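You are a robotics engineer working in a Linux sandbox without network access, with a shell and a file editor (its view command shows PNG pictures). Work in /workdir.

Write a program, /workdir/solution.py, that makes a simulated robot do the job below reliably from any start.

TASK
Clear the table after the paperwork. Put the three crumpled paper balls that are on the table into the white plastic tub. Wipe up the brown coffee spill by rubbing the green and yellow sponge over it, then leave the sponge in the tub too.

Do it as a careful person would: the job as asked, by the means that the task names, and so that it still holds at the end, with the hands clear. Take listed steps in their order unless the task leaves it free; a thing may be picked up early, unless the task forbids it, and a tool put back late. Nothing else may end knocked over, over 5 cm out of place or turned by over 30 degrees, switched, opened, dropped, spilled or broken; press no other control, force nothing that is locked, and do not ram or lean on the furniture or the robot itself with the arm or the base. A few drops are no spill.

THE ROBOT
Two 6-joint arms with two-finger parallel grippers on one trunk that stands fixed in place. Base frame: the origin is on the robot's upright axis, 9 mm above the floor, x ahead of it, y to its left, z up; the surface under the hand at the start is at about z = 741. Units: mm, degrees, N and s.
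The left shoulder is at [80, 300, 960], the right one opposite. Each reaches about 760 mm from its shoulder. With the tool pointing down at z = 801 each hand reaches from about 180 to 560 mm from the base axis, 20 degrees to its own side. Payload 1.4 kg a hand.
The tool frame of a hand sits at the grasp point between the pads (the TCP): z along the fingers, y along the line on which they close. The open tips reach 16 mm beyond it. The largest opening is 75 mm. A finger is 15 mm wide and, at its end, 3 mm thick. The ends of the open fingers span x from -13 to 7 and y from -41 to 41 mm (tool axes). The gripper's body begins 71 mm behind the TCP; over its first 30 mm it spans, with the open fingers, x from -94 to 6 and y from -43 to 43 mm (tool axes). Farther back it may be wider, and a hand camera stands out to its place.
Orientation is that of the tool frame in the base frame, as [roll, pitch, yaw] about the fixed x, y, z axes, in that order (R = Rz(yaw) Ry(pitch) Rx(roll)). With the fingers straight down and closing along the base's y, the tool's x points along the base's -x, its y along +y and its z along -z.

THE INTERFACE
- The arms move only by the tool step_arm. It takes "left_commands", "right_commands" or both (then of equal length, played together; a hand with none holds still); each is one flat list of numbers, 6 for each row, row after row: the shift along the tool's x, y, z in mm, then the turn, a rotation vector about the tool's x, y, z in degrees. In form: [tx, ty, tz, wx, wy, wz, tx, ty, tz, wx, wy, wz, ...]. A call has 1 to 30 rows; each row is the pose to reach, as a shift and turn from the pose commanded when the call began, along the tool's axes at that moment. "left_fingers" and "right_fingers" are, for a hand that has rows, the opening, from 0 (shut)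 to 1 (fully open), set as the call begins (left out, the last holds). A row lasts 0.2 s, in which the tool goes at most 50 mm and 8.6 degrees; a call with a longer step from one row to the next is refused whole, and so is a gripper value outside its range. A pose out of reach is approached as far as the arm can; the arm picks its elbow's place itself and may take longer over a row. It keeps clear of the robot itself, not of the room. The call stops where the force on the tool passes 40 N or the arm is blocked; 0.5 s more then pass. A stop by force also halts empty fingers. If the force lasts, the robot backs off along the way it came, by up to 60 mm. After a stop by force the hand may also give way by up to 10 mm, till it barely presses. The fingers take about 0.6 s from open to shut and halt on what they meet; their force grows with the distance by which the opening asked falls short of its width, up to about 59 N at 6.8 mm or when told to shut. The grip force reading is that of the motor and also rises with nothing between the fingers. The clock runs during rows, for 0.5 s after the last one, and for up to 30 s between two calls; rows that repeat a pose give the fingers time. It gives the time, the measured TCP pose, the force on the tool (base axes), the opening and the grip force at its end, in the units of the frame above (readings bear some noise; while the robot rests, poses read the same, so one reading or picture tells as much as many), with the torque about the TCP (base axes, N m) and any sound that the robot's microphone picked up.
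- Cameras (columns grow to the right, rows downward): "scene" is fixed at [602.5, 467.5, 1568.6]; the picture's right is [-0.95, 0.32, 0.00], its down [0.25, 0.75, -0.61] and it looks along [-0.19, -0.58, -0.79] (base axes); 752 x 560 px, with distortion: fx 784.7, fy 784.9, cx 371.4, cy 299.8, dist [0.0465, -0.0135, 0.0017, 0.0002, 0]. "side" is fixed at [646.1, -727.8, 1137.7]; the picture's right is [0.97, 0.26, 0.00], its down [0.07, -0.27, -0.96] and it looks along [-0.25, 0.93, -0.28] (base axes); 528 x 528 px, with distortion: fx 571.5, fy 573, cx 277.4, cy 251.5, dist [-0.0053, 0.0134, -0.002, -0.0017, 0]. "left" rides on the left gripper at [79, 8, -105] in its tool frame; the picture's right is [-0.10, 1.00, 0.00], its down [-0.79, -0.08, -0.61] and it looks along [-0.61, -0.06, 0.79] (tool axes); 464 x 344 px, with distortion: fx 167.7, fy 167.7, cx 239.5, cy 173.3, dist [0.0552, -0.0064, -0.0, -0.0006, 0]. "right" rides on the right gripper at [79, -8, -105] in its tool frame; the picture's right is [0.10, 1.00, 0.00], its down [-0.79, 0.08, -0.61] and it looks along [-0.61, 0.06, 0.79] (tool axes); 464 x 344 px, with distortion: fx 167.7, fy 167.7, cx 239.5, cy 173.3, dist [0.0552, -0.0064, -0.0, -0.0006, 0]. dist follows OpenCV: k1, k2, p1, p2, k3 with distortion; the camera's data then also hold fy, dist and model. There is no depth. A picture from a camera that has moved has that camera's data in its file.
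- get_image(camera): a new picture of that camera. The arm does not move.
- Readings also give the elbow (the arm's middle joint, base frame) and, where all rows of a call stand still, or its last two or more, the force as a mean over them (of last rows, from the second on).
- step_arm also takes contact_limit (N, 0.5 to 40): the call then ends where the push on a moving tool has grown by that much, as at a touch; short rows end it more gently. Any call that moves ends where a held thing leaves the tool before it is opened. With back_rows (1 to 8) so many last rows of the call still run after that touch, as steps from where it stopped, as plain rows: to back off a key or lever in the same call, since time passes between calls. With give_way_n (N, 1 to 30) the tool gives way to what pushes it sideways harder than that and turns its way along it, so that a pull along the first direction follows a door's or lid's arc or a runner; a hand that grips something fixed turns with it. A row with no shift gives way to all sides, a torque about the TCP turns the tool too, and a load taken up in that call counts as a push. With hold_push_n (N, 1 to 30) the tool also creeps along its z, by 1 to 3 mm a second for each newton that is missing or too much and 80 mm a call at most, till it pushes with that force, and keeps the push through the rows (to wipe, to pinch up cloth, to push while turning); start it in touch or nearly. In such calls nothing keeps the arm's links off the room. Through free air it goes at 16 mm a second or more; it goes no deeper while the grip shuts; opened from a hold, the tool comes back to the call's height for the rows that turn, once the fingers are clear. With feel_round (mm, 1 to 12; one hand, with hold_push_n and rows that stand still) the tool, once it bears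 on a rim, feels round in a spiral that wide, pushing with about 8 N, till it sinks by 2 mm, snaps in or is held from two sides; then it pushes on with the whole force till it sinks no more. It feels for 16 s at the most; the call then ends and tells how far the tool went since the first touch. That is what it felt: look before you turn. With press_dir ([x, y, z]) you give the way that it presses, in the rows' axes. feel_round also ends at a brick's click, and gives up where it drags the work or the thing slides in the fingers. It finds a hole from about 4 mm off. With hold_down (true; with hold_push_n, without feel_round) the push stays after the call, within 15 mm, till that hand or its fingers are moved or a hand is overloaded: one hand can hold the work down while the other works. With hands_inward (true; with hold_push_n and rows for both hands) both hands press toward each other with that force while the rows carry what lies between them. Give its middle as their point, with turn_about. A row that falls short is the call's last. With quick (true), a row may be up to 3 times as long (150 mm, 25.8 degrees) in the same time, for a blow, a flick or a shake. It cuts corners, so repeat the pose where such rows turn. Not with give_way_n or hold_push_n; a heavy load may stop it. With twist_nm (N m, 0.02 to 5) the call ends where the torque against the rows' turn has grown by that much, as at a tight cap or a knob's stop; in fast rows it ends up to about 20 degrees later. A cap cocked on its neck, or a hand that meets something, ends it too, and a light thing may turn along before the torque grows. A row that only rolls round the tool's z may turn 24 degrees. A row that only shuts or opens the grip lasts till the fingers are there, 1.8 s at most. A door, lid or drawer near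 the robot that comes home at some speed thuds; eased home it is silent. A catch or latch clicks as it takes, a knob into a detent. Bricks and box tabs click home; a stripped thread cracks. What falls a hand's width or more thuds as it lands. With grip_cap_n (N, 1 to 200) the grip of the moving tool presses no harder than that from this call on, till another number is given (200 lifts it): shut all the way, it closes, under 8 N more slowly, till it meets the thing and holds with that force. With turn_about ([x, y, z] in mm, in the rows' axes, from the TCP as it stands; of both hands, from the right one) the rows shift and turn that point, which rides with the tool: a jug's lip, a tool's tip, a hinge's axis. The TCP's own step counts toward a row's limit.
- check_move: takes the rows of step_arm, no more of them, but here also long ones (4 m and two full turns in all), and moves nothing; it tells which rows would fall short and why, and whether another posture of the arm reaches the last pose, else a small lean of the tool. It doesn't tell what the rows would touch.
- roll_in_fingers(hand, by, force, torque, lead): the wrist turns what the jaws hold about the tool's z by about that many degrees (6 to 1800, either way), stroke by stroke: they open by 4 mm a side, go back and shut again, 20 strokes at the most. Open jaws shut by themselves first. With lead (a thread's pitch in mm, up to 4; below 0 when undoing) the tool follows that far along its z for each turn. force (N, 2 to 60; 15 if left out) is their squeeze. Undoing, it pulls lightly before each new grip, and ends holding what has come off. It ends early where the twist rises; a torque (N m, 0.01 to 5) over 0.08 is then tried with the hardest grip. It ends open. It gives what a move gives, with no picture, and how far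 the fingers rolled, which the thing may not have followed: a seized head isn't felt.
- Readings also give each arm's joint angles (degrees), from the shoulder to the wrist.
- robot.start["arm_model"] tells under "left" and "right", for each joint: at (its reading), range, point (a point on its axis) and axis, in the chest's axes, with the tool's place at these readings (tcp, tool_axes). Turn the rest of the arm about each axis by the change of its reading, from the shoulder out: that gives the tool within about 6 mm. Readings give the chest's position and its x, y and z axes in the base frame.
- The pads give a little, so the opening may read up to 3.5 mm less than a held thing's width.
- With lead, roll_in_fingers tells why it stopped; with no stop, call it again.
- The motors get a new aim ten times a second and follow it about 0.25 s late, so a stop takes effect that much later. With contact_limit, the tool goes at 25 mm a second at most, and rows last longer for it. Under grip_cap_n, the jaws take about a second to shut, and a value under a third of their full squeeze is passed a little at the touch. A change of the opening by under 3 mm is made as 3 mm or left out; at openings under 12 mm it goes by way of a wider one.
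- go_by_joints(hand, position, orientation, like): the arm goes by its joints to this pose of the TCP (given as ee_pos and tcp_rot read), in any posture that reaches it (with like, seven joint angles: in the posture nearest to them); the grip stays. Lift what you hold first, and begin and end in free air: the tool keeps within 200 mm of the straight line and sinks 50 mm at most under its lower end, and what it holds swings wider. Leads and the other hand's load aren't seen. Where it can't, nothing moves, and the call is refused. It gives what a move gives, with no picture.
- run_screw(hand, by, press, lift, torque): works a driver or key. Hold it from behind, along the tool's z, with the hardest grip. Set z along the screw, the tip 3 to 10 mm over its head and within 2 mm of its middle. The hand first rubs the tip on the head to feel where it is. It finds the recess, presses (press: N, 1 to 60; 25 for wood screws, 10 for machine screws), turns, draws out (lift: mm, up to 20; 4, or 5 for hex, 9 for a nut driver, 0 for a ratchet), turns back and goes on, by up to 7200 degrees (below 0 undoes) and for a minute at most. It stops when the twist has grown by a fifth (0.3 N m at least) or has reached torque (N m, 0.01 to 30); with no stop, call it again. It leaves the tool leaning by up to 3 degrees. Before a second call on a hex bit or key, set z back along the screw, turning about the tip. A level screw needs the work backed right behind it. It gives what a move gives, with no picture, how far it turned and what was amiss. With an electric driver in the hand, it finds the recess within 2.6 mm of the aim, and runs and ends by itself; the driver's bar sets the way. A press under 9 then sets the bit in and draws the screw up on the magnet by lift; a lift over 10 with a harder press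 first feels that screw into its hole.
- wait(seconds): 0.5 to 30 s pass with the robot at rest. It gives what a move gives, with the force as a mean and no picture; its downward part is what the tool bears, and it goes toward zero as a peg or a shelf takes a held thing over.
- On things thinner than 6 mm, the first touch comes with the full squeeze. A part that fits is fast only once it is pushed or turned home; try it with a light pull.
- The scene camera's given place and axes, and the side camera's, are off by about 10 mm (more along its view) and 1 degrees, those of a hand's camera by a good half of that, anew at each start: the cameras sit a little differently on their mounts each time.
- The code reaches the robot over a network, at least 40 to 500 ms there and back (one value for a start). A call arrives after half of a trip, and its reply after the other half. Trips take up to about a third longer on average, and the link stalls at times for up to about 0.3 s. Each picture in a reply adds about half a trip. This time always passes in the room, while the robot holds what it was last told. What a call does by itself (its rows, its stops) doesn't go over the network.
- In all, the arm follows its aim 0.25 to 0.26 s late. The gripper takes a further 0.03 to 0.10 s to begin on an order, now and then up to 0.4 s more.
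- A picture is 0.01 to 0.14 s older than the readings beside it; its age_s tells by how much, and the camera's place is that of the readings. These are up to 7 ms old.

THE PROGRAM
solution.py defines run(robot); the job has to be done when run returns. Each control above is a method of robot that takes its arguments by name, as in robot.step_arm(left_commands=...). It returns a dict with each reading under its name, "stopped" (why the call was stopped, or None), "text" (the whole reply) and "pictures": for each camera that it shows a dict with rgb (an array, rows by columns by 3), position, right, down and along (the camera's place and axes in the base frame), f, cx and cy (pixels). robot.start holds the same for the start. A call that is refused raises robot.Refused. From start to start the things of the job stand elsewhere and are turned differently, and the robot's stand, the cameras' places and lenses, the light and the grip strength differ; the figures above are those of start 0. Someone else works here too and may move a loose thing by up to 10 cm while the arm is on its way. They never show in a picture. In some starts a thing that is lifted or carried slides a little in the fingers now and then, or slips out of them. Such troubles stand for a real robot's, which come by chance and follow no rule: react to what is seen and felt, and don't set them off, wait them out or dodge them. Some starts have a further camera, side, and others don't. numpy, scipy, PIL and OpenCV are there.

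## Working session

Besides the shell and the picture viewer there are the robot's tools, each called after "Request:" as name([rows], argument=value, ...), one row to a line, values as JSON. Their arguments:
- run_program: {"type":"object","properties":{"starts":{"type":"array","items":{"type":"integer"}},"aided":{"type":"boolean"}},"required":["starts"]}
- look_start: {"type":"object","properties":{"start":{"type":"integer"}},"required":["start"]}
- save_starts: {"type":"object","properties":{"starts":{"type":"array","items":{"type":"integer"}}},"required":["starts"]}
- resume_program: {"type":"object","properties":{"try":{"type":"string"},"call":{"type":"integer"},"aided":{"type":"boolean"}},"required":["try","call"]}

Start 0 reads:
t: 0.0
left_ee_pos: [397.4, 299.2, 885.5]
left_tcp_rot: [179.7, 0.2, 179.4]
left_contact_force: [0.4, 0.0, -0.2]
left_ft_torque: [-0.01, 0.0, -0.04]
left_grip_width: 75.0
left_grasp_force: 0.0
left_joint angles: [0.3, 26.7, 0.0, 93.2, 60.0, 90.3, -0.3]
left_elbow: [199.0, 298.9, 1195.9]
right_ee_pos: [397.5, -303.0, 884.5]
right_tcp_rot: [-179.7, 0.2, 179.9]
right_contact_force: [-0.2, -0.3, -1.1]
right_ft_torque: [-0.01, -0.01, 0.03]
right_grip_width: 75.0
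right_grasp_force: 0.1
right_joint angles: [-0.3, 26.7, 0.0, 93.4, 59.7, 90.3, -0.3]
right_elbow: [199.1, -300.8, 1196.1]
chest position: [-0.0, -0.1, 959.9]
chest axes: [[1.0, 0.0, 0.0], [0.0, 1.0, 0.0], [0.0, 0.0, 1.0]]
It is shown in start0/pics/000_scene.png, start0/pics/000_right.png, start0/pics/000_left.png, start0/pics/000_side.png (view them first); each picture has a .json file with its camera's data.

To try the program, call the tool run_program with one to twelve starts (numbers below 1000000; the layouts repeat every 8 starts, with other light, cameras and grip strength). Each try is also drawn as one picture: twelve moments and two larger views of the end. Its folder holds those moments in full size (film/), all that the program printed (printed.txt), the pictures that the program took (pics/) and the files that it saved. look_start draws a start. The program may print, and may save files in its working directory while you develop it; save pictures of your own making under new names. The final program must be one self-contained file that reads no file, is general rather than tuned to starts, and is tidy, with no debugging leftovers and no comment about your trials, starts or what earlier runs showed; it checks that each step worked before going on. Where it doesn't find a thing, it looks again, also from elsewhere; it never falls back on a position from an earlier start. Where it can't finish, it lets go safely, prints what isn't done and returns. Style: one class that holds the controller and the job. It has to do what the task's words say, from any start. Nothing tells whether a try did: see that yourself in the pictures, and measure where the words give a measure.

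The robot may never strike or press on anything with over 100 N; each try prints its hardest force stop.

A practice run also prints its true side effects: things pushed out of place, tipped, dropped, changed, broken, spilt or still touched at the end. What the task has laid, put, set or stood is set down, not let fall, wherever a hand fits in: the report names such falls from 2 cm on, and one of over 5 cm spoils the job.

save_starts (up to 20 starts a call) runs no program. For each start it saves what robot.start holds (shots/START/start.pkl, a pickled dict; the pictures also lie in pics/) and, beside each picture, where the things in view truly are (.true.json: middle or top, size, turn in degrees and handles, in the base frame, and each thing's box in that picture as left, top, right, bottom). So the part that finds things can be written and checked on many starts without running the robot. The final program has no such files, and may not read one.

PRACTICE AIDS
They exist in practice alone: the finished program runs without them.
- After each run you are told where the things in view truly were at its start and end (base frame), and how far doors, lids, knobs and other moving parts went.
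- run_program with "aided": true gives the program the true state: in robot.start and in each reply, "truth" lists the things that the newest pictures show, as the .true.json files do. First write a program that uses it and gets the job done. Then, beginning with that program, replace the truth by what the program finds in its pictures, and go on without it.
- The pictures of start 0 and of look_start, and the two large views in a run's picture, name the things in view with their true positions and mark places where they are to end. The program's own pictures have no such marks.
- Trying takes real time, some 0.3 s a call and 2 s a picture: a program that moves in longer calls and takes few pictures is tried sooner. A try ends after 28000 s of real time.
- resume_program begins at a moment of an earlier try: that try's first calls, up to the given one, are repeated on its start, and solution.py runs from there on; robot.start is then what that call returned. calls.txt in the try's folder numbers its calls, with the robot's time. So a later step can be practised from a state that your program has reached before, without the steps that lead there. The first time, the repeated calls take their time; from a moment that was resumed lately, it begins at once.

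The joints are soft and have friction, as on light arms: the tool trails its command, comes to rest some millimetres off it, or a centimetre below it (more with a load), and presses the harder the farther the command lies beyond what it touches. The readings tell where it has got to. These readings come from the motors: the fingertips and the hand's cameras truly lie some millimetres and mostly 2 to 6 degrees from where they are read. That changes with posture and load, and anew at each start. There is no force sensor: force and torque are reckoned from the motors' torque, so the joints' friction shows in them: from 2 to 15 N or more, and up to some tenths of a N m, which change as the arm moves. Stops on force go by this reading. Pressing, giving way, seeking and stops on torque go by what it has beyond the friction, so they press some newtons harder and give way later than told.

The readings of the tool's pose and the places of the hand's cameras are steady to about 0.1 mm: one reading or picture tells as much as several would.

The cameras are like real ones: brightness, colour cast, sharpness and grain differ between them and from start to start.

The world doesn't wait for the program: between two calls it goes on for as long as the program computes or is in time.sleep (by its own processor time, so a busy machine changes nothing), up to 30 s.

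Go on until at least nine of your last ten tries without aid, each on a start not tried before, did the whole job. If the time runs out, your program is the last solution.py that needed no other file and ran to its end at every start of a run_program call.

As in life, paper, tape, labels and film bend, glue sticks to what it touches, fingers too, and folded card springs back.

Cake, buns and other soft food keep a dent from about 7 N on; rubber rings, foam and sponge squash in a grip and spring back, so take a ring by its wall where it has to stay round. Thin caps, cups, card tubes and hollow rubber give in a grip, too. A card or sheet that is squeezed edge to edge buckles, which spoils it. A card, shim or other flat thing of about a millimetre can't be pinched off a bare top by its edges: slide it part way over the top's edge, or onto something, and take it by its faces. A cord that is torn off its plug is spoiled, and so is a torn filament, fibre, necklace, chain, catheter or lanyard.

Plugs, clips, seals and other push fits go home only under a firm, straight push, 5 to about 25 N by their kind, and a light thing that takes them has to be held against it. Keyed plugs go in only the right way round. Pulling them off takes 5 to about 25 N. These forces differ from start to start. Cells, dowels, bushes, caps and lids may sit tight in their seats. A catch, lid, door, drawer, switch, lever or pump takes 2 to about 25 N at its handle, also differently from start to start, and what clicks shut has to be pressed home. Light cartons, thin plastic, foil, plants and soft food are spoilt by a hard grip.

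```bash
cd /workdir; ls -laR . | head -50; cat start0/pics/*.json; nproc; free -g; python3 -c "import cv2, scipy, numpy; print(cv2.__version__, scipy.__version__, numpy.__version__)"; pip list 2>/dev/null
```

```text
.:
total 16
drwxr-xr-x  4 agent agent 4096 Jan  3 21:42 .
drwxr-xr-x 22 root  root  4096 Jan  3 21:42 ..
drwxr-xr-x  2 agent agent 4096 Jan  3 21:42 pics
drwxr-xr-x  3 agent agent 4096 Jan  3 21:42 start0

./pics:
total 8
drwxr-xr-x 2 agent agent 4096 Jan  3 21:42 .
drwxr-xr-x 4 agent agent 4096 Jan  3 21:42 ..

./start0:
total 12
drwxr-xr-x 3 agent agent 4096 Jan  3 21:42 .
drwxr-xr-x 4 agent agent 4096 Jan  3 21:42 ..
drwxr-xr-x 2 agent agent 4096 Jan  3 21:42 pics

./start0/pics:
total 1360
drwxr-xr-x 2 agent agent   4096 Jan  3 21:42 .
drwxr-xr-x 3 agent agent   4096 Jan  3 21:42 ..
-rw-r--r-- 1 agent agent    273 Jan  1  1970 000_left.json
-rw-r--r-- 1 agent agent 187993 Jan  1  1970 000_left.png
-rw-r--r-- 1 agent agent    273 Jan  1  1970 000_right.json
-rw-r--r-- 1 agent agent 211785 Jan  1  1970 000_right.png
-rw-r--r-- 1 agent agent    273 Jan  1  1970 000_scene.json
-rw-r--r-- 1 agent agent 527138 Jan  1  1970 000_scene.png
-rw-r--r-- 1 agent agent    274 Jan  1  1970 000_side.json
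-rw-r--r-- 1 agent agent 435093 Jan  1  1970 000_side.png
{"position": [317.9, 306.8, 989.5], "right": [0.1073, 0.9942, 0.0042], "down": [0.7845, -0.0872, 0.6139], "along": [0.6108, -0.0626, -0.7893], "f": 167.7, "cx": 239.5, "cy": 173.3, "fy": 167.7, "dist": [0.0552, -0.0064, -0.0, -0.0006, 0], "model": "radial", "age_s": 0.029}{"position": [317.8, -309.4, 989.4], "right": [-0.0964, 0.9953, -0.0066], "down": [0.7848, 0.0801, 0.6146], "along": [0.6122, 0.054, -0.7888], "f": 167.7, "cx": 239.5, "cy": 173.3, "fy": 167.7, "dist": [0.0552, -0.0064, -0.0, -0.0006, 0], "model": "radial", "age_s": 0.038}{"position": [602.5, 467.5, 1568.6], "right": [-0.9487, 0.3162, 0.0], "down": [0.2495, 0.7485, -0.6145], "along": [-0.1943, -0.5829, -0.789], "f": 784.7, "cx": 371.4, "cy": 299.8, "fy": 784.9, "dist": [0.0465, -0.0135, 0.0017, 0.0002, 0], "model": "radial", "age_s": 0.041}{"position": [646.1, -727.8, 1137.7], "right": [0.9662, 0.2579, 0.0], "down": [0.071, -0.2659, -0.9614], "along": [-0.2479, 0.9289, -0.2752], "f": 571.5, "cx": 277.4, "cy": 251.5, "fy": 573.0, "dist": [-0.0053, 0.0134, -0.002, -0.0017, 0], "model": "radial", "age_s": 0.048}2
               total        used        free      shared  buff/cache   available
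Mem:               3           0           3           0           0           3
Swap:              0           0           0
4.12.0 1.16.1 2.3.5
```

View /workdir/start0/pics/000_scene.png

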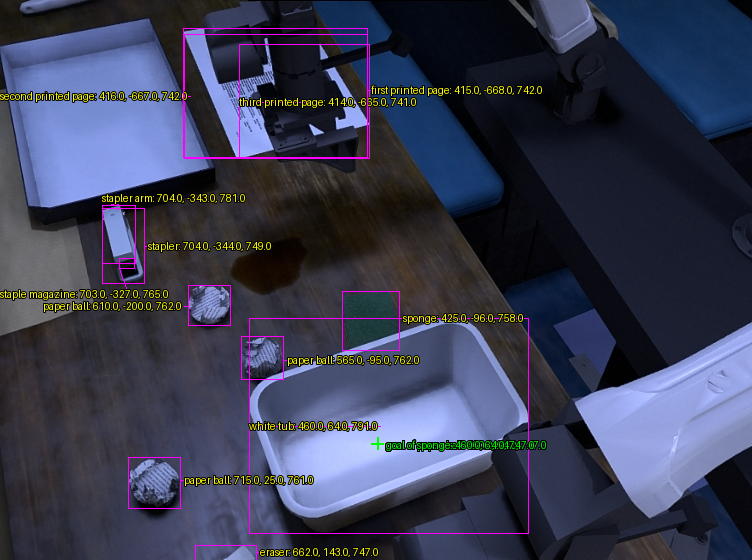

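View /workdir/start0/pics/000_right.png

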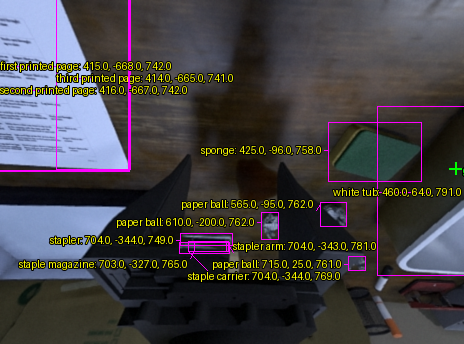

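View /workdir/start0/pics/000_left.png

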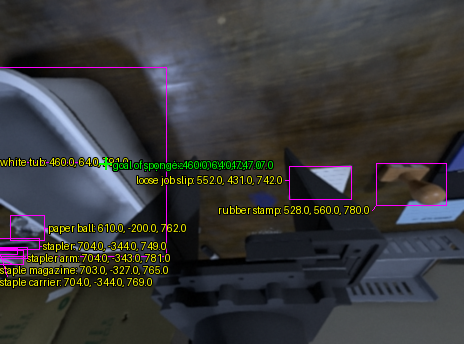

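View /workdir/start0/pics/000_side.png

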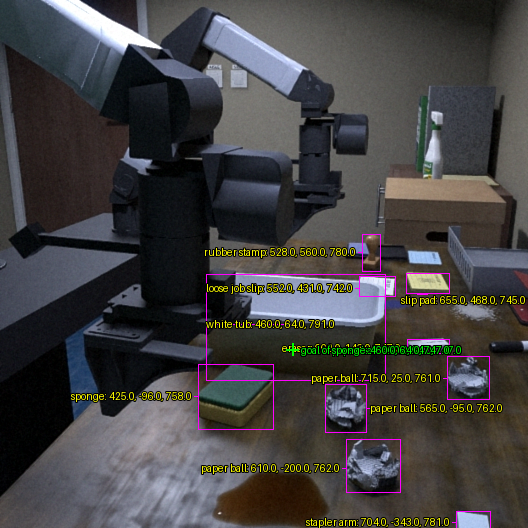

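Request:
save_starts(starts=[0,1,2,3,4,5,6,7,8,9,10,11,12,13,14,15,16,17,18,19])

```text
shots/0: start.pkl, pics/000_scene.true.json, pics/000_right.true.json, pics/000_left.true.json, pics/000_side.true.json
shots/1: start.pkl, pics/000_scene.true.json, pics/000_right.true.json, pics/000_left.true.json, pics/000_side.true.json
shots/2: start.pkl, pics/000_scene.true.json, pics/000_right.true.json, pics/000_left.true.json, pics/000_side.true.json
shots/3: start.pkl, pics/000_scene.true.json, pics/000_right.true.json, pics/000_left.true.json, pics/000_side.true.json
shots/4: start.pkl, pics/000_scene.true.json, pics/000_right.true.json, pics/000_left.true.json, pics/000_side.true.json
shots/5: start.pkl, pics/000_scene.true.json, pics/000_right.true.json, pics/000_left.true.json, pics/000_side.true.json
shots/6: start.pkl, pics/000_scene.true.json, pics/000_right.true.json, pics/000_left.true.json, pics/000_side.true.json
shots/7: start.pkl, pics/000_scene.true.json, pics/000_right.true.json, pics/000_left.true.json, pics/000_side.true.json
shots/8: start.pkl, pics/000_scene.true.json, pics/000_right.true.json, pics/000_left.true.json, pics/000_side.true.json
shots/9: start.pkl, pics/000_scene.true.json, pics/000_right.true.json, pics/000_left.true.json, pics/000_side.true.json
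shots/10: start.pkl, pics/000_scene.true.json, pics/000_right.true.json, pics/000_left.true.json, pics/000_side.true.json
shots/11: start.pkl, pics/000_scene.true.json, pics/000_right.true.json, pics/000_left.true.json, pics/000_side.true.json
shots/12: start.pkl, pics/000_scene.true.json, pics/000_right.true.json, pics/000_left.true.json, pics/000_side.true.json
shots/13: start.pkl, pics/000_scene.true.json, pics/000_right.true.json, pics/000_left.true.json, pics/000_side.true.json
shots/14: start.pkl, pics/000_scene.true.json, pics/000_right.true.json, pics/000_left.true.json, pics/000_side.true.json
shots/15: start.pkl, pics/000_scene.true.json, pics/000_right.true.json, pics/000_left.true.json, pics/000_side.true.json
shots/16: start.pkl, pics/000_scene.true.json, pics/000_right.true.json, pics/000_left.true.json, pics/000_side.true.json
shots/17: start.pkl, pics/000_scene.true.json, pics/000_right.true.json, pics/000_left.true.json, pics/000_side.true.json
shots/18: start.pkl, pics/000_scene.true.json, pics/000_right.true.json, pics/000_left.true.json, pics/000_side.true.json
shots/19: start.pkl, pics/000_scene.true.json, pics/000_right.true.json, pics/000_left.true.json, pics/000_side.true.json
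```

```bash
cd /workdir; ls shots/0 shots/0/pics; cat shots/0/pics/000_scene.true.json; echo; python3 -c "
import pickle
d=pickle.load(open('shots/0/start.pkl','rb'))
for k,v in d.items():
    if k=='pictures':
        for c,p in v.items(): print(c,{a:(b if a!='rgb' else b.shape) for a,b in p.items()})
    else: print(k,repr(v))
"
```

```text
shots/0:
pics
start.pkl

shots/0/pics:
000_left.json
000_left.png
000_left.true.json
000_right.json
000_right.png
000_right.true.json
000_scene.json
000_scene.png
000_scene.true.json
000_side.json
000_side.png
000_side.true.json
{"time_s": 0.0, "things": [{"name": "paper ball", "centre": [610.0, -200.0, 762.0], "size": [55.0, 50.0, 46.0], "yaw": -171.0, "tilt": 15, "foot_top_z": [730.0, 793.0], "box": [188, 285, 230, 325]}, {"name": "white tub", "centre": [460.0, 64.0, 791.0], "size": [270.0, 170.0, 100.0], "yaw": -176.0, "tilt": 0, "foot_top_z": [741.0, 841.0], "box": [249, 318, 528, 533]}, {"name": "paper ball", "centre": [565.0, -95.0, 762.0], "size": [55.0, 50.0, 46.0], "yaw": -83.0, "tilt": 9, "foot_top_z": [734.0, 790.0], "box": [241, 336, 283, 379]}, {"name": "paper ball", "centre": [715.0, 25.0, 761.0], "size": [55.0, 50.0, 46.0], "yaw": -58.0, "tilt": 8, "foot_top_z": [734.0, 789.0], "box": [128, 457, 180, 508]}, {"name": "sponge", "centre": [425.0, -96.0, 758.0], "corners": [[447.0, -145.0, 744.0], [462.0, -57.0, 744.0], [403.0, -47.0, 744.0], [388.0, -135.0, 758.0]], "top_z": 773.0, "box": [342, 291, 399, 350]}, {"name": "loose job slip", "centre": [552.0, 431.0, 742.0], "corners": [[591.0, 380.0, 741.0], [587.0, 485.0, 742.0], [514.0, 482.0, 741.0], [517.0, 377.0, 741.0]], "top_z": 742.0, "own_corners": [[514.0, 482.0, 741.0], [517.0, 377.0, 741.0], [591.0, 380.0, 741.0], [587.0, 485.0, 742.0]], "lies_open": 1.0}, {"name":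 "rubber stamp", "centre": [528.0, 560.0, 780.0], "size": [62.0, 32.0, 78.0], "yaw": -96.0, "tilt": 0, "foot_top_z": [741.0, 819.0], "handles": [[528.0, 560.0, 802.0]]}, {"name": "stapler arm", "centre": [704.0, -343.0, 781.0], "handles": [[702.0, -304.0, 792.0]], "moves": "turns", "axis": [-1.0, -0.06, 0.0], "pivot": [707.0, -395.0, 763.0], "now": -0.0, "shut_open": [0.0, 5.0], "box": [102, 205, 135, 263]}, {"name": "staple magazine", "centre": [703.0, -327.0, 765.0], "handles": [[701.0, -293.0, 772.0]], "moves": "slides", "axis": [-0.06, 0.99, 0.1], "now": 0.0, "shut_open": [0.0, 60.0], "box": [119, 258, 134, 268]}, {"name": "staple carrier", "centre": [704.0, -344.0, 769.0], "moves": "turns", "axis": [-1.0, -0.06, 0.0], "pivot": [707.0, -395.0, 763.0], "now": -0.0, "shut_open": [0.0, 10.0]}, {"name": "eraser", "centre": [662.0, 143.0, 747.0], "size": [62.0, 22.0, 12.0], "yaw": -156.0, "tilt": 0, "foot_top_z": [741.0, 753.0], "box": [195, 545, 256, 601]}, {"name": "slip pad", "centre": [655.0, 468.0, 745.0], "size": [105.0, 74.0, 8.0], "yaw": -81.0, "tilt": 0, "foot_top_z": [741.0, 749.0]}, {"name": "stapler", "centre": [704.0, -344.0, 749.0], "size": [33.0, 120.0, 16.0], "yaw": -177.0, "tilt": 0, "foot_top_z": [741.0, 757.0], "box": [102, 208, 144, 283]}, {"name": "third printed page", "centre": [414.0, -665.0, 741.0], "corners": [[317.0, -849.0, 745.0], [532.0, -836.0, 743.0], [511.0, -481.0, 741.0], [295.0, -494.0, 741.0]], "top_z": 745.0, "own_corners": [[511.0, -481.0, 741.0], [295.0, -494.0, 741.0], [317.0, -849.0, 745.0], [532.0, -836.0, 743.0]], "lies_open": 1.0, "box": [239, 44, 369, 158]}, {"name": "second printed page", "centre": [416.0, -667.0, 742.0], "corners": [[317.0, -850.0, 745.0], [533.0, -839.0, 743.0], [515.0, -483.0, 742.0], [299.0, -494.0, 742.0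]], "top_z": 745.0, "own_corners": [[515.0, -483.0, 742.0], [299.0, -494.0, 742.0], [317.0, -850.0, 745.0], [533.0, -839.0, 743.0]], "lies_open": 1.0, "box": [184, 34, 367, 158]}, {"name": "first printed page", "centre": [415.0, -668.0, 742.0], "corners": [[317.0, -851.0, 746.0], [533.0, -840.0, 744.0], [513.0, -484.0, 742.0], [298.0, -496.0, 742.0]], "top_z": 746.0, "own_corners": [[513.0, -484.0, 742.0], [298.0, -496.0, 742.0], [317.0, -851.0, 746.0], [533.0, -840.0, 744.0]], "lies_open": 1.0, "box": [183, 28, 367, 157]}]}
stopped None
text 't: 0.0\nleft_ee_pos: [397.4, 299.2, 885.5]\nleft_tcp_rot: [179.7, 0.2, 179.4]\nleft_contact_force: [0.4, 0.0, -0.2]\nleft_ft_torque: [-0.01, 0.0, -0.04]\nleft_grip_width: 75.0\nleft_grasp_force: 0.0\nleft_joint angles: [0.3, 26.7, 0.0, 93.2, 60.0, 90.3, -0.3]\nleft_elbow: [199.0, 298.9, 1195.9]\nright_ee_pos: [397.5, -303.0, 884.5]\nright_tcp_rot: [-179.7, 0.2, 179.9]\nright_contact_force: [-0.2, -0.3, -1.1]\nright_ft_torque: [-0.01, -0.01, 0.03]\nright_grip_width: 75.0\nright_grasp_force: 0.1\nright_joint angles: [-0.3, 26.7, 0.0, 93.4, 59.7, 90.3, -0.3]\nright_elbow: [199.1, -300.8, 1196.1]\nchest position: [-0.0, -0.1, 959.9]\nchest axes: [[1.0, 0.0, 0.0], [0.0, 1.0, 0.0], [0.0, 0.0, 1.0]]'
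t 0.0
left_ee_pos [397.4, 299.2, 885.5]
left_tcp_rot [179.7, 0.2, 179.4]
left_contact_force [0.4, 0.0, -0.2]
left_ft_torque [-0.01, 0.0, -0.04]
left_grip_width 75.0
left_grasp_force 0.0
left_joint angles [0.3, 26.7, 0.0, 93.2, 60.0, 90.3, -0.3]
left_elbow [199.0, 298.9, 1195.9]
right_ee_pos [397.5, -303.0, 884.5]
right_tcp_rot [-179.7, 0.2, 179.9]
right_contact_force [-0.2, -0.3, -1.1]
right_ft_torque [-0.01, -0.01, 0.03]
right_grip_width 75.0
right_grasp_force 0.1
right_joint angles [-0.3, 26.7, 0.0, 93.4, 59.7, 90.3, -0.3]
right_elbow [199.1, -300.8, 1196.1]
chest position [-0.0, -0.1, 959.9]
chest axes [[1.0, 0.0, 0.0], [0.0, 1.0, 0.0], [0.0, 0.0, 1.0]]
scene {'position': array([ 602.5,  467.5, 1568.6]), 'right': array([-0.9487,  0.3162,  0.    ]), 'down': array([ 0.2495,  0.7485, -0.6145]), 'along': array([-0.1943, -0.5829, -0.789 ]), 'f': 784.7, 'cx': 371.4, 'cy': 299.8, 'fy': 784.9, 'dist': array([ 0.0465, -0.0135,  0.0017,  0.0002,  0.    ]), 'model': 'radial', 'age_s': 0.041, 'rgb': (560, 752, 3)}
right {'position': array([ 317.8, -309.4,  989.4]), 'right': array([-0.0964,  0.9953, -0.0066]), 'down': array([0.7848, 0.0801, 0.6146]), 'along': array([ 0.6122,  0.054 , -0.7888]), 'f': 167.7, 'cx': 239.5, 'cy': 173.3, 'fy': 167.7, 'dist': array([ 0.0552, -0.0064, -0.    , -0.0006,  0.    ]), 'model': 'radial', 'age_s': 0.038, 'rgb': (344, 464, 3)}
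left {'position': array([317.9, 306.8, 989.5]), 'right': array([0.1073, 0.9942, 0.0042]), 'down': array([ 0.7845, -0.0872,  0.6139]), 'along': array([ 0.6108, -0.0626, -0.7893]), 'f': 167.7, 'cx': 239.5, 'cy': 173.3, 'fy': 167.7, 'dist': array([ 0.0552, -0.0064, -0.    , -0.0006,  0.    ]), 'model': 'radial', 'age_s': 0.029, 'rgb': (344, 464, 3)}
side {'position': array([ 646.1, -727.8, 1137.7]), 'right': array([0.9662, 0.2579, 0.    ]), 'down': array([ 0.071 , -0.2659, -0.9614]), 'along': array([-0.2479,  0.9289, -0.2752]), 'f': 571.5, 'cx': 277.4, 'cy': 251.5, 'fy': 573.0, 'dist': array([-0.0053,  0.0134, -0.002 , -0.0017,  0.    ]), 'model': 'radial', 'age_s': 0.048, 'rgb': (528, 528, 3)}
arm_model {'left': {'at': [0.3, 26.69, 0.0, 93.19, 59.97, 90.27, -0.29], 'range': [[-148.0, 173.0], [-88.0, 118.0], [0.0, 0.0], [2.0, 175.0], [-88.0, 88.0], [2.0, 178.0], [-118.0, 118.0]], 'point': [[60.0, 300.0, -40.9], [80.0, 299.9, 0.0], [80.0, 299.9, 0.0], [198.6, 299.3, 235.9], [440.9, 298.0, 165.8], [480.6, 297.8, 91.9], [441.2, 298.2, 56.5]], 'axis': [[0.0, 0.0, -1.0], [0.0052, 1.0, 0.0], [0.0, 0.0, 0.0], [0.0052, 1.0, 0.0], [0.0052, 1.0, 0.0], [1.0, -0.0052, 0.0026], [-0.0027, -0.0047, 1.0]], 'slides': [False, False, False, False, False, False, False], 'tcp': [397.5, 299.2, -74.6], 'tool_axes': [[-0.9999, 0.0102, -0.0026], [0.0102, 0.9999, 0.0048], [0.0027, 0.0047, -1.0]]}, 'right': {'at': [-0.32, 26.71, 0.0, 93.35, 59.74, 90.32, -0.25], 'range': [[-148.0, 173.0], [-88.0, 118.0], [0.0, 0.0], [2.0, 175.0], [-88.0, 88.0], [2.0, 178.0], [-118.0, 118.0]], 'point': [[60.0, -300.0, -40.9], [80.0, -300.1, 0.0], [80.0, -300.1, 0.0], [198.7, -300.7, 235.8], [440.8, -302.1, 165.0], [480.5, -302.3, 91.1], [441.1, -302.3, 55.7]], 'axis': [[0.0, 0.0, 1.0], [0.0055, 1.0, 0.0], [0.0, 0.0, 0.0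], [0.0055, 1.0, 0.0], [0.0055, 1.0, 0.0], [-1.0, 0.0055, -0.0035], [0.0034, -0.0056, -1.0]], 'slides': [False, False, False, False, False, False, False], 'tcp': [397.6, -303.0, -75.4], 'tool_axes': [[-1.0, 0.0011, -0.0034], [0.0012, 1.0, -0.0056], [0.0034, -0.0056, -1.0]]}}
```

```bash
cd /workdir; cat > lst.py <<'E'
import json,glob,pickle,sys
for s in map(int,sys.argv[1:]):
    d=pickle.load(open(f'shots/{s}/start.pkl','rb'))
    th={}
    for f in glob.glob(f'shots/{s}/pics/*.true.json'):
        for t in json.load(open(f))['things']:
            th[(t['name'],tuple(t['centre']))]=t
    print('==',s,list(d['pictures']),d['left_ee_pos'],d['right_ee_pos'],d['chest position'],d['pictures']['scene']['position'],d['pictures']['scene']['along'],d['pictures']['scene']['f'],d['pictures']['scene']['rgb'].shape,d['pictures']['left']['rgb'].shape,d['pictures']['left']['f'])
    for k,t in sorted(th.items()):
        if t['name'] in('paper ball','white tub','sponge') or 'spill' in t['name']: print('   ',t['name'],t['centre'],t.get('size'),t.get('yaw'),t.get('foot_top_z'),t.get('corners',''))
    print('    other:',[(t['name'],t['centre'][:2]) for k,t in sorted(th.items()) if t['name'] not in('paper ball','white tub','sponge')])
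E
python3 lst.py $(seq 0 19)
```

```text
== 0 ['scene', 'right', 'left', 'side'] [397.4, 299.2, 885.5] [397.5, -303.0, 884.5] [-0.0, -0.1, 959.9] [ 602.5  467.5 1568.6] [-0.1943 -0.5829 -0.789 ] 784.7 (560, 752, 3) (344, 464, 3) 167.7
    paper ball [565.0, -95.0, 762.0] [55.0, 50.0, 46.0] -83.0 [734.0, 790.0] 
    paper ball [610.0, -200.0, 762.0] [55.0, 50.0, 46.0] -171.0 [730.0, 793.0] 
    paper ball [715.0, 25.0, 761.0] [55.0, 50.0, 46.0] -58.0 [734.0, 789.0] 
    sponge [425.0, -96.0, 758.0] None None None [[447.0, -145.0, 744.0], [462.0, -57.0, 744.0], [403.0, -47.0, 744.0], [388.0, -135.0, 758.0]]
    white tub [460.0, 64.0, 791.0] [270.0, 170.0, 100.0] -176.0 [741.0, 841.0] 
    other: [('eraser', [662.0, 143.0]), ('first printed page', [415.0, -668.0]), ('loose job slip', [552.0, 431.0]), ('rubber stamp', [528.0, 560.0]), ('second printed page', [416.0, -667.0]), ('slip pad', [655.0, 468.0]), ('staple carrier', [704.0, -344.0]), ('staple magazine', [703.0, -327.0]), ('stapler', [704.0, -344.0]), ('stapler arm', [704.0, -343.0]), ('third printed page', [414.0, -665.0])]
== 1 ['scene', 'right', 'left', 'side'] [397.7, 299.8, 884.5] [396.7, -303.4, 884.2] [-0.1, 0.1, 960.2] [ 238.9 -439.5 1636.9] [ 0.1629  0.5555 -0.8154] 570.6 (560, 752, 3) (344, 464, 3) 167.7
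    paper ball [578.0, 18.0, 762.0] [55.0, 50.0, 46.0] -176.0 [734.0, 790.0] 
    paper ball [654.0, -5.0, 761.0] [55.0, 50.0, 46.0] -13.0 [730.0, 793.0] 
    paper ball [743.0, 232.0, 761.0] [55.0, 50.0, 46.0] 147.0 [733.0, 789.0] 
    sponge [458.0, 92.0, 757.0] None None None [[480.0, 43.0, 744.0], [496.0, 131.0, 758.0], [437.0, 142.0, 744.0], [421.0, 54.0, 744.0]]
    white tub [402.0, 252.0, 791.0] [270.0, 170.0, 100.0] -173.0 [741.0, 841.0] 
    other: [('cardboard tray', [671.0, -420.0]), ('eraser', [601.0, 340.0]), ('first printed page', [392.0, -481.0]), ('loose job slip', [477.0, 623.0]), ('marker pen', [757.0, 384.0]), ('second printed page', [393.0, -480.0]), ('staple carrier', [665.0, -144.0]), ('staple magazine', [664.0, -127.0]), ('stapler', [665.0, -144.0]), ('stapler arm', [665.0, -143.0]), ('third printed page', [391.0, -479.0])]
== 2 ['scene', 'right', 'left', 'side'] [396.3, 301.0, 884.6] [398.1, -300.2, 885.6] [-0.0, -0.1, 960.0] [ 760.1 -467.1 1482.8] [-0.4786  0.6185 -0.6232] 738.2 (560, 752, 3) (344, 464, 3) 167.7
    paper ball [530.0, -46.0, 762.0] [55.0, 50.0, 46.0] 120.0 [730.0, 794.0] 
    paper ball [569.0, 178.0, 763.0] [55.0, 50.0, 46.0] -92.0 [734.0, 791.0] 
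    paper ball [574.0, 101.0, 762.0] [55.0, 50.0, 46.0] -98.0 [734.0, 789.0] 
    sponge [289.0, -77.0, 758.0] None None None [[260.0, -123.0, 745.0], [342.0, -86.0, 759.0], [317.0, -31.0, 745.0], [236.0, -68.0, 745.0]]
    white tub [354.0, 214.0, 792.0] [270.0, 170.0, 100.0] -174.0 [742.0, 842.0] 
    other: [('cardboard tray', [612.0, -462.0]), ('eraser', [554.0, 299.0]), ('first printed page', [333.0, -519.0]), ('loose job slip', [435.0, 584.0]), ('marker pen', [710.0, 340.0]), ('second printed page', [333.0, -518.0]), ('staple carrier', [611.0, -186.0]), ('staple magazine', [609.0, -169.0]), ('stapler', [611.0, -186.0]), ('stapler arm', [611.0, -185.0]), ('third printed page', [331.0, -516.0])]
== 3 ['scene', 'right', 'left', 'side'] [396.8, 300.2, 885.5] [399.3, -299.2, 884.8] [-0.0, -0.0, 960.1] [  298.6 -1208.1  1989. ] [ 0.0575  0.763  -0.6439] 787.5 (560, 752, 3) (344, 464, 3) 167.7
    paper ball [452.0, 15.0, 773.0] [55.0, 50.0, 46.0] -16.0 [745.0, 801.0] 
    paper ball [670.0, -48.0, 772.0] [55.0, 50.0, 46.0] -117.0 [741.0, 804.0] 
    paper ball [686.0, 76.0, 772.0] [55.0, 50.0, 46.0] 67.0 [744.0, 800.0] 
    sponge [260.0, 17.0, 768.0] None None None [[237.0, -32.0, 769.0], [314.0, 14.0, 755.0], [283.0, 66.0, 769.0], [206.0, 20.0, 781.0]]
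    white tub [344.0, 187.0, 802.0] [270.0, 170.0, 100.0] -178.0 [752.0, 852.0] 
    other: [('cardboard tray', [558.0, -504.0]), ('eraser', [549.0, 259.0]), ('first printed page', [275.0, -543.0]), ('loose job slip', [448.0, 551.0]), ('marker pen', [708.0, 290.0]), ('second printed page', [276.0, -542.0]), ('staple carrier', [575.0, -229.0]), ('staple magazine', [574.0, -212.0]), ('stapler', [575.0, -229.0]), ('stapler arm', [575.0, -228.0]), ('third printed page', [274.0, -540.0])]
== 4 ['scene', 'right', 'left', 'side'] [393.3, 302.9, 888.5] [188.5, -627.7, 881.5] [-0.1, -0.2, 960.1] [1419.1  872.5 1853.7] [-0.5885 -0.6139 -0.5261] 787.5 (560, 752, 3) (344, 464, 3) 167.7
    paper ball [316.0, -602.0, 765.0] [55.0, 50.0, 46.0] 66.0 [733.0, 796.0] 
    paper ball [388.0, -433.0, 765.0] [55.0, 50.0, 46.0] -2.0 [737.0, 794.0] 
    paper ball [680.0, -457.0, 764.0] [55.0, 50.0, 46.0] 121.0 [737.0, 792.0] 
    sponge [228.0, -294.0, 761.0] None None None [[224.0, -348.0, 748.0], [276.0, -318.0, 748.0], [232.0, -240.0, 774.0], [180.0, -270.0, 748.0]]
    white tub [440.0, -201.0, 794.0] [270.0, 170.0, 100.0] 141.0 [744.0, 845.0] 
    other: [('cardboard tray', [146.0, -863.0]), ('first printed page', [-92.0, -705.0]), ('second printed page', [-90.0, -705.0]), ('staple carrier', [340.0, -666.0]), ('staple magazine', [351.0, -653.0]), ('stapler', [340.0, -666.0]), ('stapler arm', [341.0, -665.0]), ('third printed page', [-91.0, -702.0])]
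== 5 ['scene', 'right', 'left', 'side'] [396.7, 302.0, 885.5] [397.7, -300.7, 884.5] [0.0, 0.0, 960.0] [ 680.   456.8 1480.7] [-0.4292 -0.5402 -0.7239] 719.1 (560, 752, 3) (344, 464, 3) 167.7
    paper ball [440.0, -76.0, 763.0] [55.0, 50.0, 46.0] -110.0 [735.0, 792.0] 
    paper ball [488.0, -185.0, 763.0] [55.0, 50.0, 46.0] -138.0 [731.0, 794.0] 
    paper ball [575.0, 65.0, 762.0] [55.0, 50.0, 46.0] -175.0 [735.0, 790.0] 
    sponge [244.0, -144.0, 759.0] None None None [[245.0, -198.0, 746.0], [294.0, -123.0, 746.0], [243.0, -90.0, 746.0], [195.0, -165.0, 759.0]]
    white tub [333.0, 55.0, 793.0] [270.0, 170.0, 100.0] -177.0 [743.0, 843.0] 
    other: [('eraser', [537.0, 132.0]), ('loose job slip', [432.0, 421.0]), ('marker pen', [696.0, 165.0]), ('punch lever', [738.0, 327.0]), ('punch pins', [748.0, 328.0]), ('rubber stamp', [410.0, 550.0]), ('slip pad', [535.0, 457.0]), ('staple carrier', [571.0, -356.0]), ('staple magazine', [571.0, -339.0]), ('stapler', [572.0, -356.0]), ('stapler arm', [571.0, -355.0])]
== 6 ['scene', 'right', 'left', 'side'] [397.2, 299.1, 885.6] [395.9, -302.6, 884.4] [-0.1, 0.0, 959.8] [ 764.9 -763.  1799.4] [-0.2614  0.6849 -0.6801] 787.5 (560, 752, 3) (344, 464, 3) 167.7
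    paper ball [538.0, 78.0, 762.0] [55.0, 50.0, 46.0] 145.0 [735.0, 790.0] 
    paper ball [662.0, -24.0, 763.0] [55.0, 50.0, 46.0] 160.0 [731.0, 794.0] 
    paper ball [713.0, 71.0, 763.0] [55.0, 50.0, 46.0] -124.0 [735.0, 792.0] 
    sponge [403.0, 40.0, 759.0] None None None [[419.0, -11.0, 746.0], [457.0, 35.0, 746.0], [387.0, 92.0, 772.0], [349.0, 45.0, 746.0]]
    white tub [433.0, 224.0, 792.0] [270.0, 170.0, 100.0] -177.0 [742.0, 843.0] 
    other: [('cardboard tray', [662.0, -463.0]), ('eraser', [637.0, 301.0]), ('first printed page', [380.0, -507.0]), ('loose job slip', [530.0, 590.0]), ('marker pen', [795.0, 335.0]), ('second printed page', [381.0, -506.0]), ('staple carrier', [673.0, -187.0]), ('staple magazine', [672.0, -170.0]), ('stapler', [673.0, -187.0]), ('stapler arm', [673.0, -186.0]), ('third printed page', [379.0, -505.0])]
== 7 ['scene', 'right', 'left', 'side'] [396.5, 300.0, 884.6] [399.2, -302.8, 884.4] [-0.0, -0.1, 959.9] [ 842.4 -641.6 1877.7] [-0.2928  0.5832 -0.7577] 787.5 (560, 752, 3) (344, 464, 3) 167.7
    paper ball [668.0, 15.0, 765.0] [55.0, 50.0, 46.0] -98.0 [737.0, 794.0] 
    paper ball [671.0, -72.0, 765.0] [55.0, 50.0, 46.0] 173.0 [733.0, 796.0] 
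    paper ball [736.0, 98.0, 764.0] [55.0, 50.0, 46.0] -162.0 [737.0, 792.0] 
    sponge [486.0, -20.0, 761.0] None None None [[475.0, -73.0, 748.0], [539.0, -10.0, 774.0], [497.0, 32.0, 748.0], [433.0, -31.0, 748.0]]
    white tub [393.0, 151.0, 795.0] [270.0, 170.0, 100.0] -174.0 [745.0, 845.0] 
    other: [('cardboard tray', [657.0, -522.0]), ('eraser', [592.0, 239.0]), ('first printed page', [378.0, -581.0]), ('loose job slip', [471.0, 522.0]), ('second printed page', [379.0, -580.0]), ('slip pad', [573.0, 563.0]), ('staple carrier', [654.0, -246.0]), ('staple magazine', [652.0, -230.0]), ('stapler', [654.0, -247.0]), ('stapler arm', [654.0, -245.0]), ('third printed page', [376.0, -579.0])]
== 8 ['scene', 'right', 'left', 'side'] [397.6, 302.9, 885.3] [397.7, -303.0, 884.7] [-0.1, -0.0, 959.9] [ 549.6  555.2 1510.9] [-0.1276 -0.6991 -0.7036] 782.2 (560, 752, 3) (344, 464, 3) 167.7
    paper ball [565.0, -95.0, 769.0] [55.0, 50.0, 46.0] -83.0 [741.0, 798.0] 
    paper ball [610.0, -200.0, 769.0] [55.0, 50.0, 46.0] -171.0 [737.0, 800.0] 
    paper ball [715.0, 25.0, 768.0] [55.0, 50.0, 46.0] -58.0 [741.0, 796.0] 
    sponge [425.0, -96.0, 765.0] None None None [[447.0, -145.0, 752.0], [462.0, -57.0, 752.0], [403.0, -47.0, 752.0], [388.0, -135.0, 765.0]]
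    white tub [460.0, 64.0, 798.0] [270.0, 170.0, 100.0] -176.0 [748.0, 849.0] 
    other: [('eraser', [662.0, 143.0]), ('first printed page', [415.0, -668.0]), ('loose job slip', [552.0, 431.0]), ('rubber stamp', [528.0, 560.0]), ('second printed page', [416.0, -667.0]), ('slip pad', [655.0, 468.0]), ('staple carrier', [704.0, -344.0]), ('staple magazine', [703.0, -327.0]), ('stapler', [704.0, -344.0]), ('stapler arm', [704.0, -343.0]), ('third printed page', [414.0, -665.0])]
== 9 ['scene', 'right', 'left', 'side'] [397.7, 300.4, 884.8] [396.5, -298.2, 884.0] [0.0, -0.1, 960.1] [ -236.9 -1324.8  1912.4] [ 0.4141  0.6894 -0.5943] 787.5 (560, 752, 3) (344, 464, 3) 167.7
    paper ball [422.0, -396.0, 780.0] [55.0, 50.0, 46.0] 139.0 [752.0, 809.0] 
    paper ball [459.0, -466.0, 780.0] [55.0, 50.0, 46.0] -58.0 [748.0, 811.0] 
    paper ball [689.0, -362.0, 779.0] [55.0, 50.0, 46.0] 102.0 [752.0, 807.0] 
    sponge [389.0, -259.0, 776.0] None None None [[369.0, -309.0, 763.0], [443.0, -258.0, 776.0], [409.0, -209.0, 763.0], [335.0, -260.0, 763.0]]
    white tub [462.0, -106.0, 810.0] [270.0, 170.0, 100.0] 142.0 [760.0, 860.0] 
    other: [('eraser', [665.0, -184.0]), ('loose job slip', [778.0, 103.0]), ('marker pen', [806.0, -264.0]), ('staple carrier', [369.0, -572.0]), ('staple magazine', [379.0, -559.0]), ('stapler', [368.0, -573.0]), ('stapler arm', [369.0, -572.0])]
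== 10 ['scene', 'right', 'left', 'side'] [396.3, 303.4, 886.6] [397.8, -302.3, 884.7] [0.0, -0.1, 959.9] [ 775.6  336.3 1575.5] [-0.4378 -0.3765 -0.8164] 694.4 (560, 752, 3) (344, 464, 3) 167.7
    paper ball [590.0, -141.0, 774.0] [55.0, 50.0, 46.0] 120.0 [742.0, 806.0] 
    paper ball [628.0, 84.0, 775.0] [55.0, 50.0, 46.0] -92.0 [746.0, 803.0] 
    paper ball [634.0, 6.0, 774.0] [55.0, 50.0, 46.0] -98.0 [746.0, 801.0] 
    sponge [349.0, -172.0, 770.0] None None None [[320.0, -217.0, 757.0], [402.0, -181.0, 771.0], [377.0, -126.0, 757.0], [295.0, -163.0, 757.0]]
    white tub [413.0, 119.0, 804.0] [270.0, 170.0, 100.0] -174.0 [754.0, 854.0] 
    other: [('eraser', [613.0, 205.0]), ('first printed page', [392.0, -614.0]), ('loose job slip', [494.0, 489.0]), ('rubber stamp', [466.0, 617.0]), ('second printed page', [393.0, -612.0]), ('slip pad', [596.0, 530.0]), ('staple carrier', [671.0, -281.0]), ('staple magazine', [669.0, -264.0]), ('stapler', [671.0, -281.0]), ('stapler arm', [671.0, -280.0]), ('third printed page', [391.0, -611.0])]
== 11 ['scene', 'right', 'left', 'side'] [397.5, 302.7, 886.0] [399.3, -299.8, 884.6] [-0.1, -0.1, 960.1] [  103.8 -1222.4  1883.9] [ 0.1883  0.7761 -0.6019] 787.5 (560, 752, 3) (344, 464, 3) 167.7
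    paper ball [455.0, -85.0, 766.0] [55.0, 50.0, 46.0] -16.0 [738.0, 794.0] 
    paper ball [674.0, -147.0, 766.0] [55.0, 50.0, 46.0] -117.0 [734.0, 797.0] 
    paper ball [690.0, -24.0, 765.0] [55.0, 50.0, 46.0] 67.0 [738.0, 793.0] 
    sponge [264.0, -83.0, 762.0] None None None [[241.0, -132.0, 762.0], [318.0, -86.0, 748.0], [287.0, -34.0, 762.0], [210.0, -80.0, 774.0]]
    white tub [347.0, 87.0, 795.0] [270.0, 170.0, 100.0] -178.0 [745.0, 845.0] 
    other: [('cardboard tray', [562.0, -604.0]), ('eraser', [552.0, 160.0]), ('loose job slip', [452.0, 451.0]), ('marker pen', [711.0, 190.0]), ('punch lever', [756.0, 351.0]), ('rubber stamp', [432.0, 581.0]), ('slip pad', [556.0, 485.0]), ('staple carrier', [578.0, -328.0]), ('stapler', [578.0, -329.0]), ('stapler arm', [578.0, -328.0]), ('third printed page', [278.0, -640.0])]
== 12 ['scene', 'right', 'left', 'side'] [392.9, 297.5, 888.3] [188.3, -628.0, 881.5] [0.2, 0.1, 960.1] [ 655.   511.  1556.8] [-0.232  -0.7821 -0.5784] 787.5 (560, 752, 3) (344, 464, 3) 167.7
    paper ball [316.0, -602.0, 764.0] [55.0, 50.0, 46.0] 66.0 [733.0, 796.0] 
    paper ball [388.0, -433.0, 765.0] [55.0, 50.0, 46.0] -2.0 [737.0, 793.0] 
    paper ball [680.0, -457.0, 764.0] [55.0, 50.0, 46.0] 121.0 [736.0, 791.0] 
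    sponge [228.0, -294.0, 760.0] None None None [[224.0, -348.0, 747.0], [276.0, -318.0, 747.0], [232.0, -240.0, 773.0], [180.0, -270.0, 747.0]]
    white tub [440.0, -201.0, 794.0] [270.0, 170.0, 100.0] 141.0 [744.0, 844.0] 
    other: [('cardboard tray', [146.0, -863.0]), ('first printed page', [-92.0, -705.0]), ('second printed page', [-90.0, -705.0]), ('staple carrier', [340.0, -666.0]), ('staple magazine', [351.0, -653.0]), ('stapler', [340.0, -666.0]), ('stapler arm', [341.0, -665.0]), ('third printed page', [-91.0, -702.0])]
== 13 ['scene', 'right', 'left', 'side'] [396.8, 303.4, 885.6] [397.9, -301.1, 884.6] [0.0, -0.2, 959.9] [ 568.6 -939.9 1580.9] [-0.122   0.8259 -0.5505] 787.5 (560, 752, 3) (344, 464, 3) 167.7
    paper ball [537.0, -21.0, 768.0] [55.0, 50.0, 46.0] -110.0 [739.0, 796.0] 
    paper ball [585.0, -130.0, 767.0] [55.0, 50.0, 46.0] -138.0 [736.0, 799.0] 
    paper ball [672.0, 120.0, 767.0] [55.0, 50.0, 46.0] -175.0 [739.0, 794.0] 
    sponge [342.0, -89.0, 763.0] None None None [[342.0, -143.0, 750.0], [391.0, -68.0, 750.0], [341.0, -35.0, 750.0], [292.0, -110.0, 764.0]]
    white tub [431.0, 111.0, 797.0] [270.0, 170.0, 100.0] -177.0 [747.0, 847.0] 
    other: [('eraser', [634.0, 187.0]), ('first printed page', [375.0, -620.0]), ('loose job slip', [529.0, 477.0]), ('rubber stamp', [507.0, 606.0]), ('second printed page', [376.0, -619.0]), ('slip pad', [632.0, 512.0]), ('staple carrier', [669.0, -301.0]), ('staple magazine', [668.0, -284.0]), ('stapler', [669.0, -301.0]), ('stapler arm', [669.0, -300.0]), ('third printed page', [373.0, -618.0])]
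== 14 ['scene', 'right', 'left', 'side'] [397.3, 299.8, 885.0] [395.9, -302.6, 884.4] [0.0, 0.1, 960.0] [ 678.5 -657.6 1909.9] [-0.1905  0.6077 -0.771 ] 787.5 (560, 752, 3) (344, 464, 3) 167.7
    paper ball [538.0, 78.0, 763.0] [55.0, 50.0, 46.0] 145.0 [736.0, 791.0] 
    paper ball [662.0, -24.0, 764.0] [55.0, 50.0, 46.0] 160.0 [732.0, 795.0] 
    paper ball [713.0, 71.0, 764.0] [55.0, 50.0, 46.0] -124.0 [736.0, 793.0] 
    sponge [403.0, 40.0, 760.0] None None None [[419.0, -11.0, 747.0], [457.0, 35.0, 747.0], [387.0, 92.0, 773.0], [349.0, 45.0, 747.0]]
    white tub [433.0, 224.0, 793.0] [270.0, 170.0, 100.0] -177.0 [743.0, 844.0] 
    other: [('cardboard tray', [662.0, -463.0]), ('eraser', [637.0, 301.0]), ('first printed page', [380.0, -507.0]), ('loose job slip', [530.0, 590.0]), ('marker pen', [795.0, 335.0]), ('second printed page', [381.0, -506.0]), ('staple carrier', [673.0, -187.0]), ('staple magazine', [672.0, -170.0]), ('stapler', [673.0, -187.0]), ('stapler arm', [673.0, -186.0]), ('third printed page', [379.0, -505.0])]
== 15 ['scene', 'right', 'left', 'side'] [396.6, 299.4, 885.2] [399.3, -302.7, 884.6] [0.1, 0.0, 960.0] [ 717.7 -898.4 1680.9] [-0.2221  0.7737 -0.5934] 787.5 (560, 752, 3) (344, 464, 3) 167.7
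    paper ball [668.0, 15.0, 767.0] [55.0, 50.0, 46.0] -98.0 [739.0, 796.0] 
    paper ball [671.0, -72.0, 767.0] [55.0, 50.0, 46.0] 173.0 [735.0, 798.0] 
    paper ball [736.0, 98.0, 766.0] [55.0, 50.0, 46.0] -162.0 [739.0, 794.0] 
    sponge [486.0, -20.0, 763.0] None None None [[475.0, -73.0, 750.0], [539.0, -10.0, 775.0], [497.0, 32.0, 750.0], [433.0, -31.0, 750.0]]
    white tub [393.0, 151.0, 796.0] [270.0, 170.0, 100.0] -174.0 [746.0, 846.0] 
    other: [('cardboard tray', [657.0, -522.0]), ('eraser', [592.0, 239.0]), ('first printed page', [378.0, -581.0]), ('loose job slip', [471.0, 522.0]), ('second printed page', [379.0, -580.0]), ('slip pad', [573.0, 563.0]), ('staple carrier', [654.0, -246.0]), ('staple magazine', [652.0, -230.0]), ('stapler', [654.0, -247.0]), ('stapler arm', [654.0, -245.0]), ('third printed page', [376.0, -579.0])]
== 16 ['scene', 'right', 'left', 'side'] [397.4, 299.5, 885.5] [397.7, -299.4, 884.3] [0.0, 0.2, 960.0] [ 548.7  447.4 1615.1] [-0.2617 -0.4646 -0.8459] 718.1 (560, 752, 3) (344, 464, 3) 167.7
    paper ball [459.0, -2.0, 777.0] [55.0, 50.0, 46.0] -83.0 [749.0, 805.0] 
    paper ball [503.0, -107.0, 777.0] [55.0, 50.0, 46.0] -171.0 [745.0, 808.0] 
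    paper ball [609.0, 118.0, 776.0] [55.0, 50.0, 46.0] -58.0 [749.0, 804.0] 
    sponge [318.0, -3.0, 773.0] None None None [[340.0, -52.0, 759.0], [355.0, 36.0, 759.0], [296.0, 46.0, 759.0], [281.0, -42.0, 773.0]]
    white tub [353.0, 157.0, 806.0] [270.0, 170.0, 100.0] -176.0 [756.0, 856.0] 
    other: [('cardboard tray', [590.0, -527.0]), ('eraser', [556.0, 236.0]), ('first printed page', [309.0, -575.0]), ('loose job slip', [446.0, 524.0]), ('second printed page', [309.0, -574.0]), ('slip pad', [549.0, 561.0]), ('staple carrier', [597.0, -251.0]), ('staple magazine', [596.0, -234.0]), ('stapler', [597.0, -251.0]), ('stapler arm', [597.0, -250.0]), ('third printed page', [307.0, -572.0])]
== 17 ['scene', 'right', 'left', 'side'] [397.4, 298.2, 884.5] [396.2, -299.7, 884.2] [0.0, 0.0, 959.9] [ 638.7 -765.1 1857.9] [-0.1389  0.6973 -0.7032] 787.5 (560, 752, 3) (344, 464, 3) 167.7
    paper ball [578.0, 18.0, 761.0] [55.0, 50.0, 46.0] -176.0 [733.0, 790.0] 
    paper ball [654.0, -5.0, 761.0] [55.0, 50.0, 46.0] -13.0 [729.0, 792.0] 
    paper ball [743.0, 232.0, 760.0] [55.0, 50.0, 46.0] 147.0 [733.0, 788.0] 
    sponge [458.0, 92.0, 757.0] None None None [[480.0, 43.0, 744.0], [496.0, 131.0, 757.0], [437.0, 142.0, 744.0], [421.0, 54.0, 744.0]]
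    white tub [402.0, 252.0, 790.0] [270.0, 170.0, 100.0] -173.0 [740.0, 840.0] 
    other: [('cardboard tray', [671.0, -420.0]), ('eraser', [601.0, 340.0]), ('first printed page', [392.0, -481.0]), ('loose job slip', [477.0, 623.0]), ('marker pen', [757.0, 384.0]), ('second printed page', [393.0, -480.0]), ('staple carrier', [665.0, -144.0]), ('staple magazine', [664.0, -127.0]), ('stapler', [665.0, -144.0]), ('stapler arm', [665.0, -143.0]), ('third printed page', [391.0, -479.0])]
== 18 ['scene', 'right', 'left', 'side'] [396.3, 297.5, 884.7] [398.2, -300.2, 886.0] [0.1, -0.1, 959.9] [ 689.1 -525.6 1482.6] [-0.3426  0.7167 -0.6074] 742.3 (560, 752, 3) (344, 464, 3) 167.7
    paper ball [530.0, -46.0, 769.0] [55.0, 50.0, 46.0] 120.0 [738.0, 801.0] 
    paper ball [569.0, 178.0, 770.0] [55.0, 50.0, 46.0] -92.0 [742.0, 798.0] 
    paper ball [574.0, 101.0, 769.0] [55.0, 50.0, 46.0] -98.0 [741.0, 797.0] 
    sponge [289.0, -77.0, 765.0] None None None [[260.0, -123.0, 752.0], [342.0, -86.0, 766.0], [317.0, -31.0, 752.0], [236.0, -68.0, 752.0]]
    white tub [354.0, 214.0, 799.0] [270.0, 170.0, 100.0] -174.0 [749.0, 849.0] 
    other: [('cardboard tray', [612.0, -462.0]), ('eraser', [554.0, 299.0]), ('first printed page', [333.0, -519.0]), ('loose job slip', [435.0, 584.0]), ('marker pen', [710.0, 340.0]), ('second printed page', [333.0, -518.0]), ('staple carrier', [611.0, -186.0]), ('staple magazine', [609.0, -169.0]), ('stapler', [611.0, -186.0]), ('stapler arm', [611.0, -185.0]), ('third printed page', [331.0, -516.0])]
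== 19 ['scene', 'right', 'left', 'side'] [397.3, 299.8, 885.5] [399.1, -303.4, 884.9] [-0.0, -0.0, 960.0] [ 736.4  827.5 1714.9] [-0.2211 -0.7196 -0.6582] 787.5 (560, 752, 3) (344, 464, 3) 167.7
    paper ball [455.0, -85.0, 766.0] [55.0, 50.0, 46.0] -16.0 [737.0, 794.0] 
    paper ball [674.0, -147.0, 765.0] [55.0, 50.0, 46.0] -117.0 [733.0, 797.0] 
    paper ball [690.0, -24.0, 765.0] [55.0, 50.0, 46.0] 67.0 [737.0, 792.0] 
    sponge [264.0, -83.0, 761.0] None None None [[241.0, -132.0, 762.0], [318.0, -86.0, 748.0], [287.0, -34.0, 762.0], [210.0, -80.0, 774.0]]
    white tub [347.0, 87.0, 795.0] [270.0, 170.0, 100.0] -178.0 [745.0, 845.0] 
    other: [('cardboard tray', [562.0, -604.0]), ('eraser', [552.0, 160.0]), ('loose job slip', [452.0, 451.0]), ('marker pen', [711.0, 190.0]), ('punch lever', [756.0, 351.0]), ('rubber stamp', [432.0, 581.0]), ('slip pad', [556.0, 485.0]), ('staple carrier', [578.0, -328.0]), ('staple magazine', [578.0, -312.0]), ('stapler', [578.0, -329.0]), ('stapler arm', [578.0, -328.0])]
```

```bash
cd /workdir; mkdir -p v; cat > mont.py <<'E'
import cv2,sys,numpy as np
def mont(files,out,cols=2,w=760,h=570):
    ims=[]
    for f in files:
        im=cv2.imread(f) if isinstance(f,str) else f
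        s=min(w/im.shape[1],h/im.shape[0]); im=cv2.resize(im,None,fx=s,fy=s,interpolation=cv2.INTER_AREA if s<1 else cv2.INTER_CUBIC)
        c=np.zeros((h,w,3),np.uint8); c[:im.shape[0],:im.shape[1]]=im[:h,:w]
        if isinstance(f,str): cv2.putText(c,f[-34:],(4,14),0,0.45,(0,255,255),1)
        ims.append(c)
    while len(ims)%cols: ims.append(np.zeros((h,w,3),np.uint8))
    cv2.imwrite(out,np.vstack([np.hstack(ims[i:i+cols]) for i in range(0,len(ims),cols)]))
if __name__=='__main__':
    mont(sys.argv[5:],sys.argv[1],int(sys.argv[2]),int(sys.argv[3]),int(sys.argv[4]))
E
python3 mont.py v/a.png 2 760 570 shots/{0,1,2,3}/pics/000_scene.png; python3 mont.py v/b.png 2 760 570 shots/{4,5,6,7}/pics/000_scene.png
```

```text
(no output)
```

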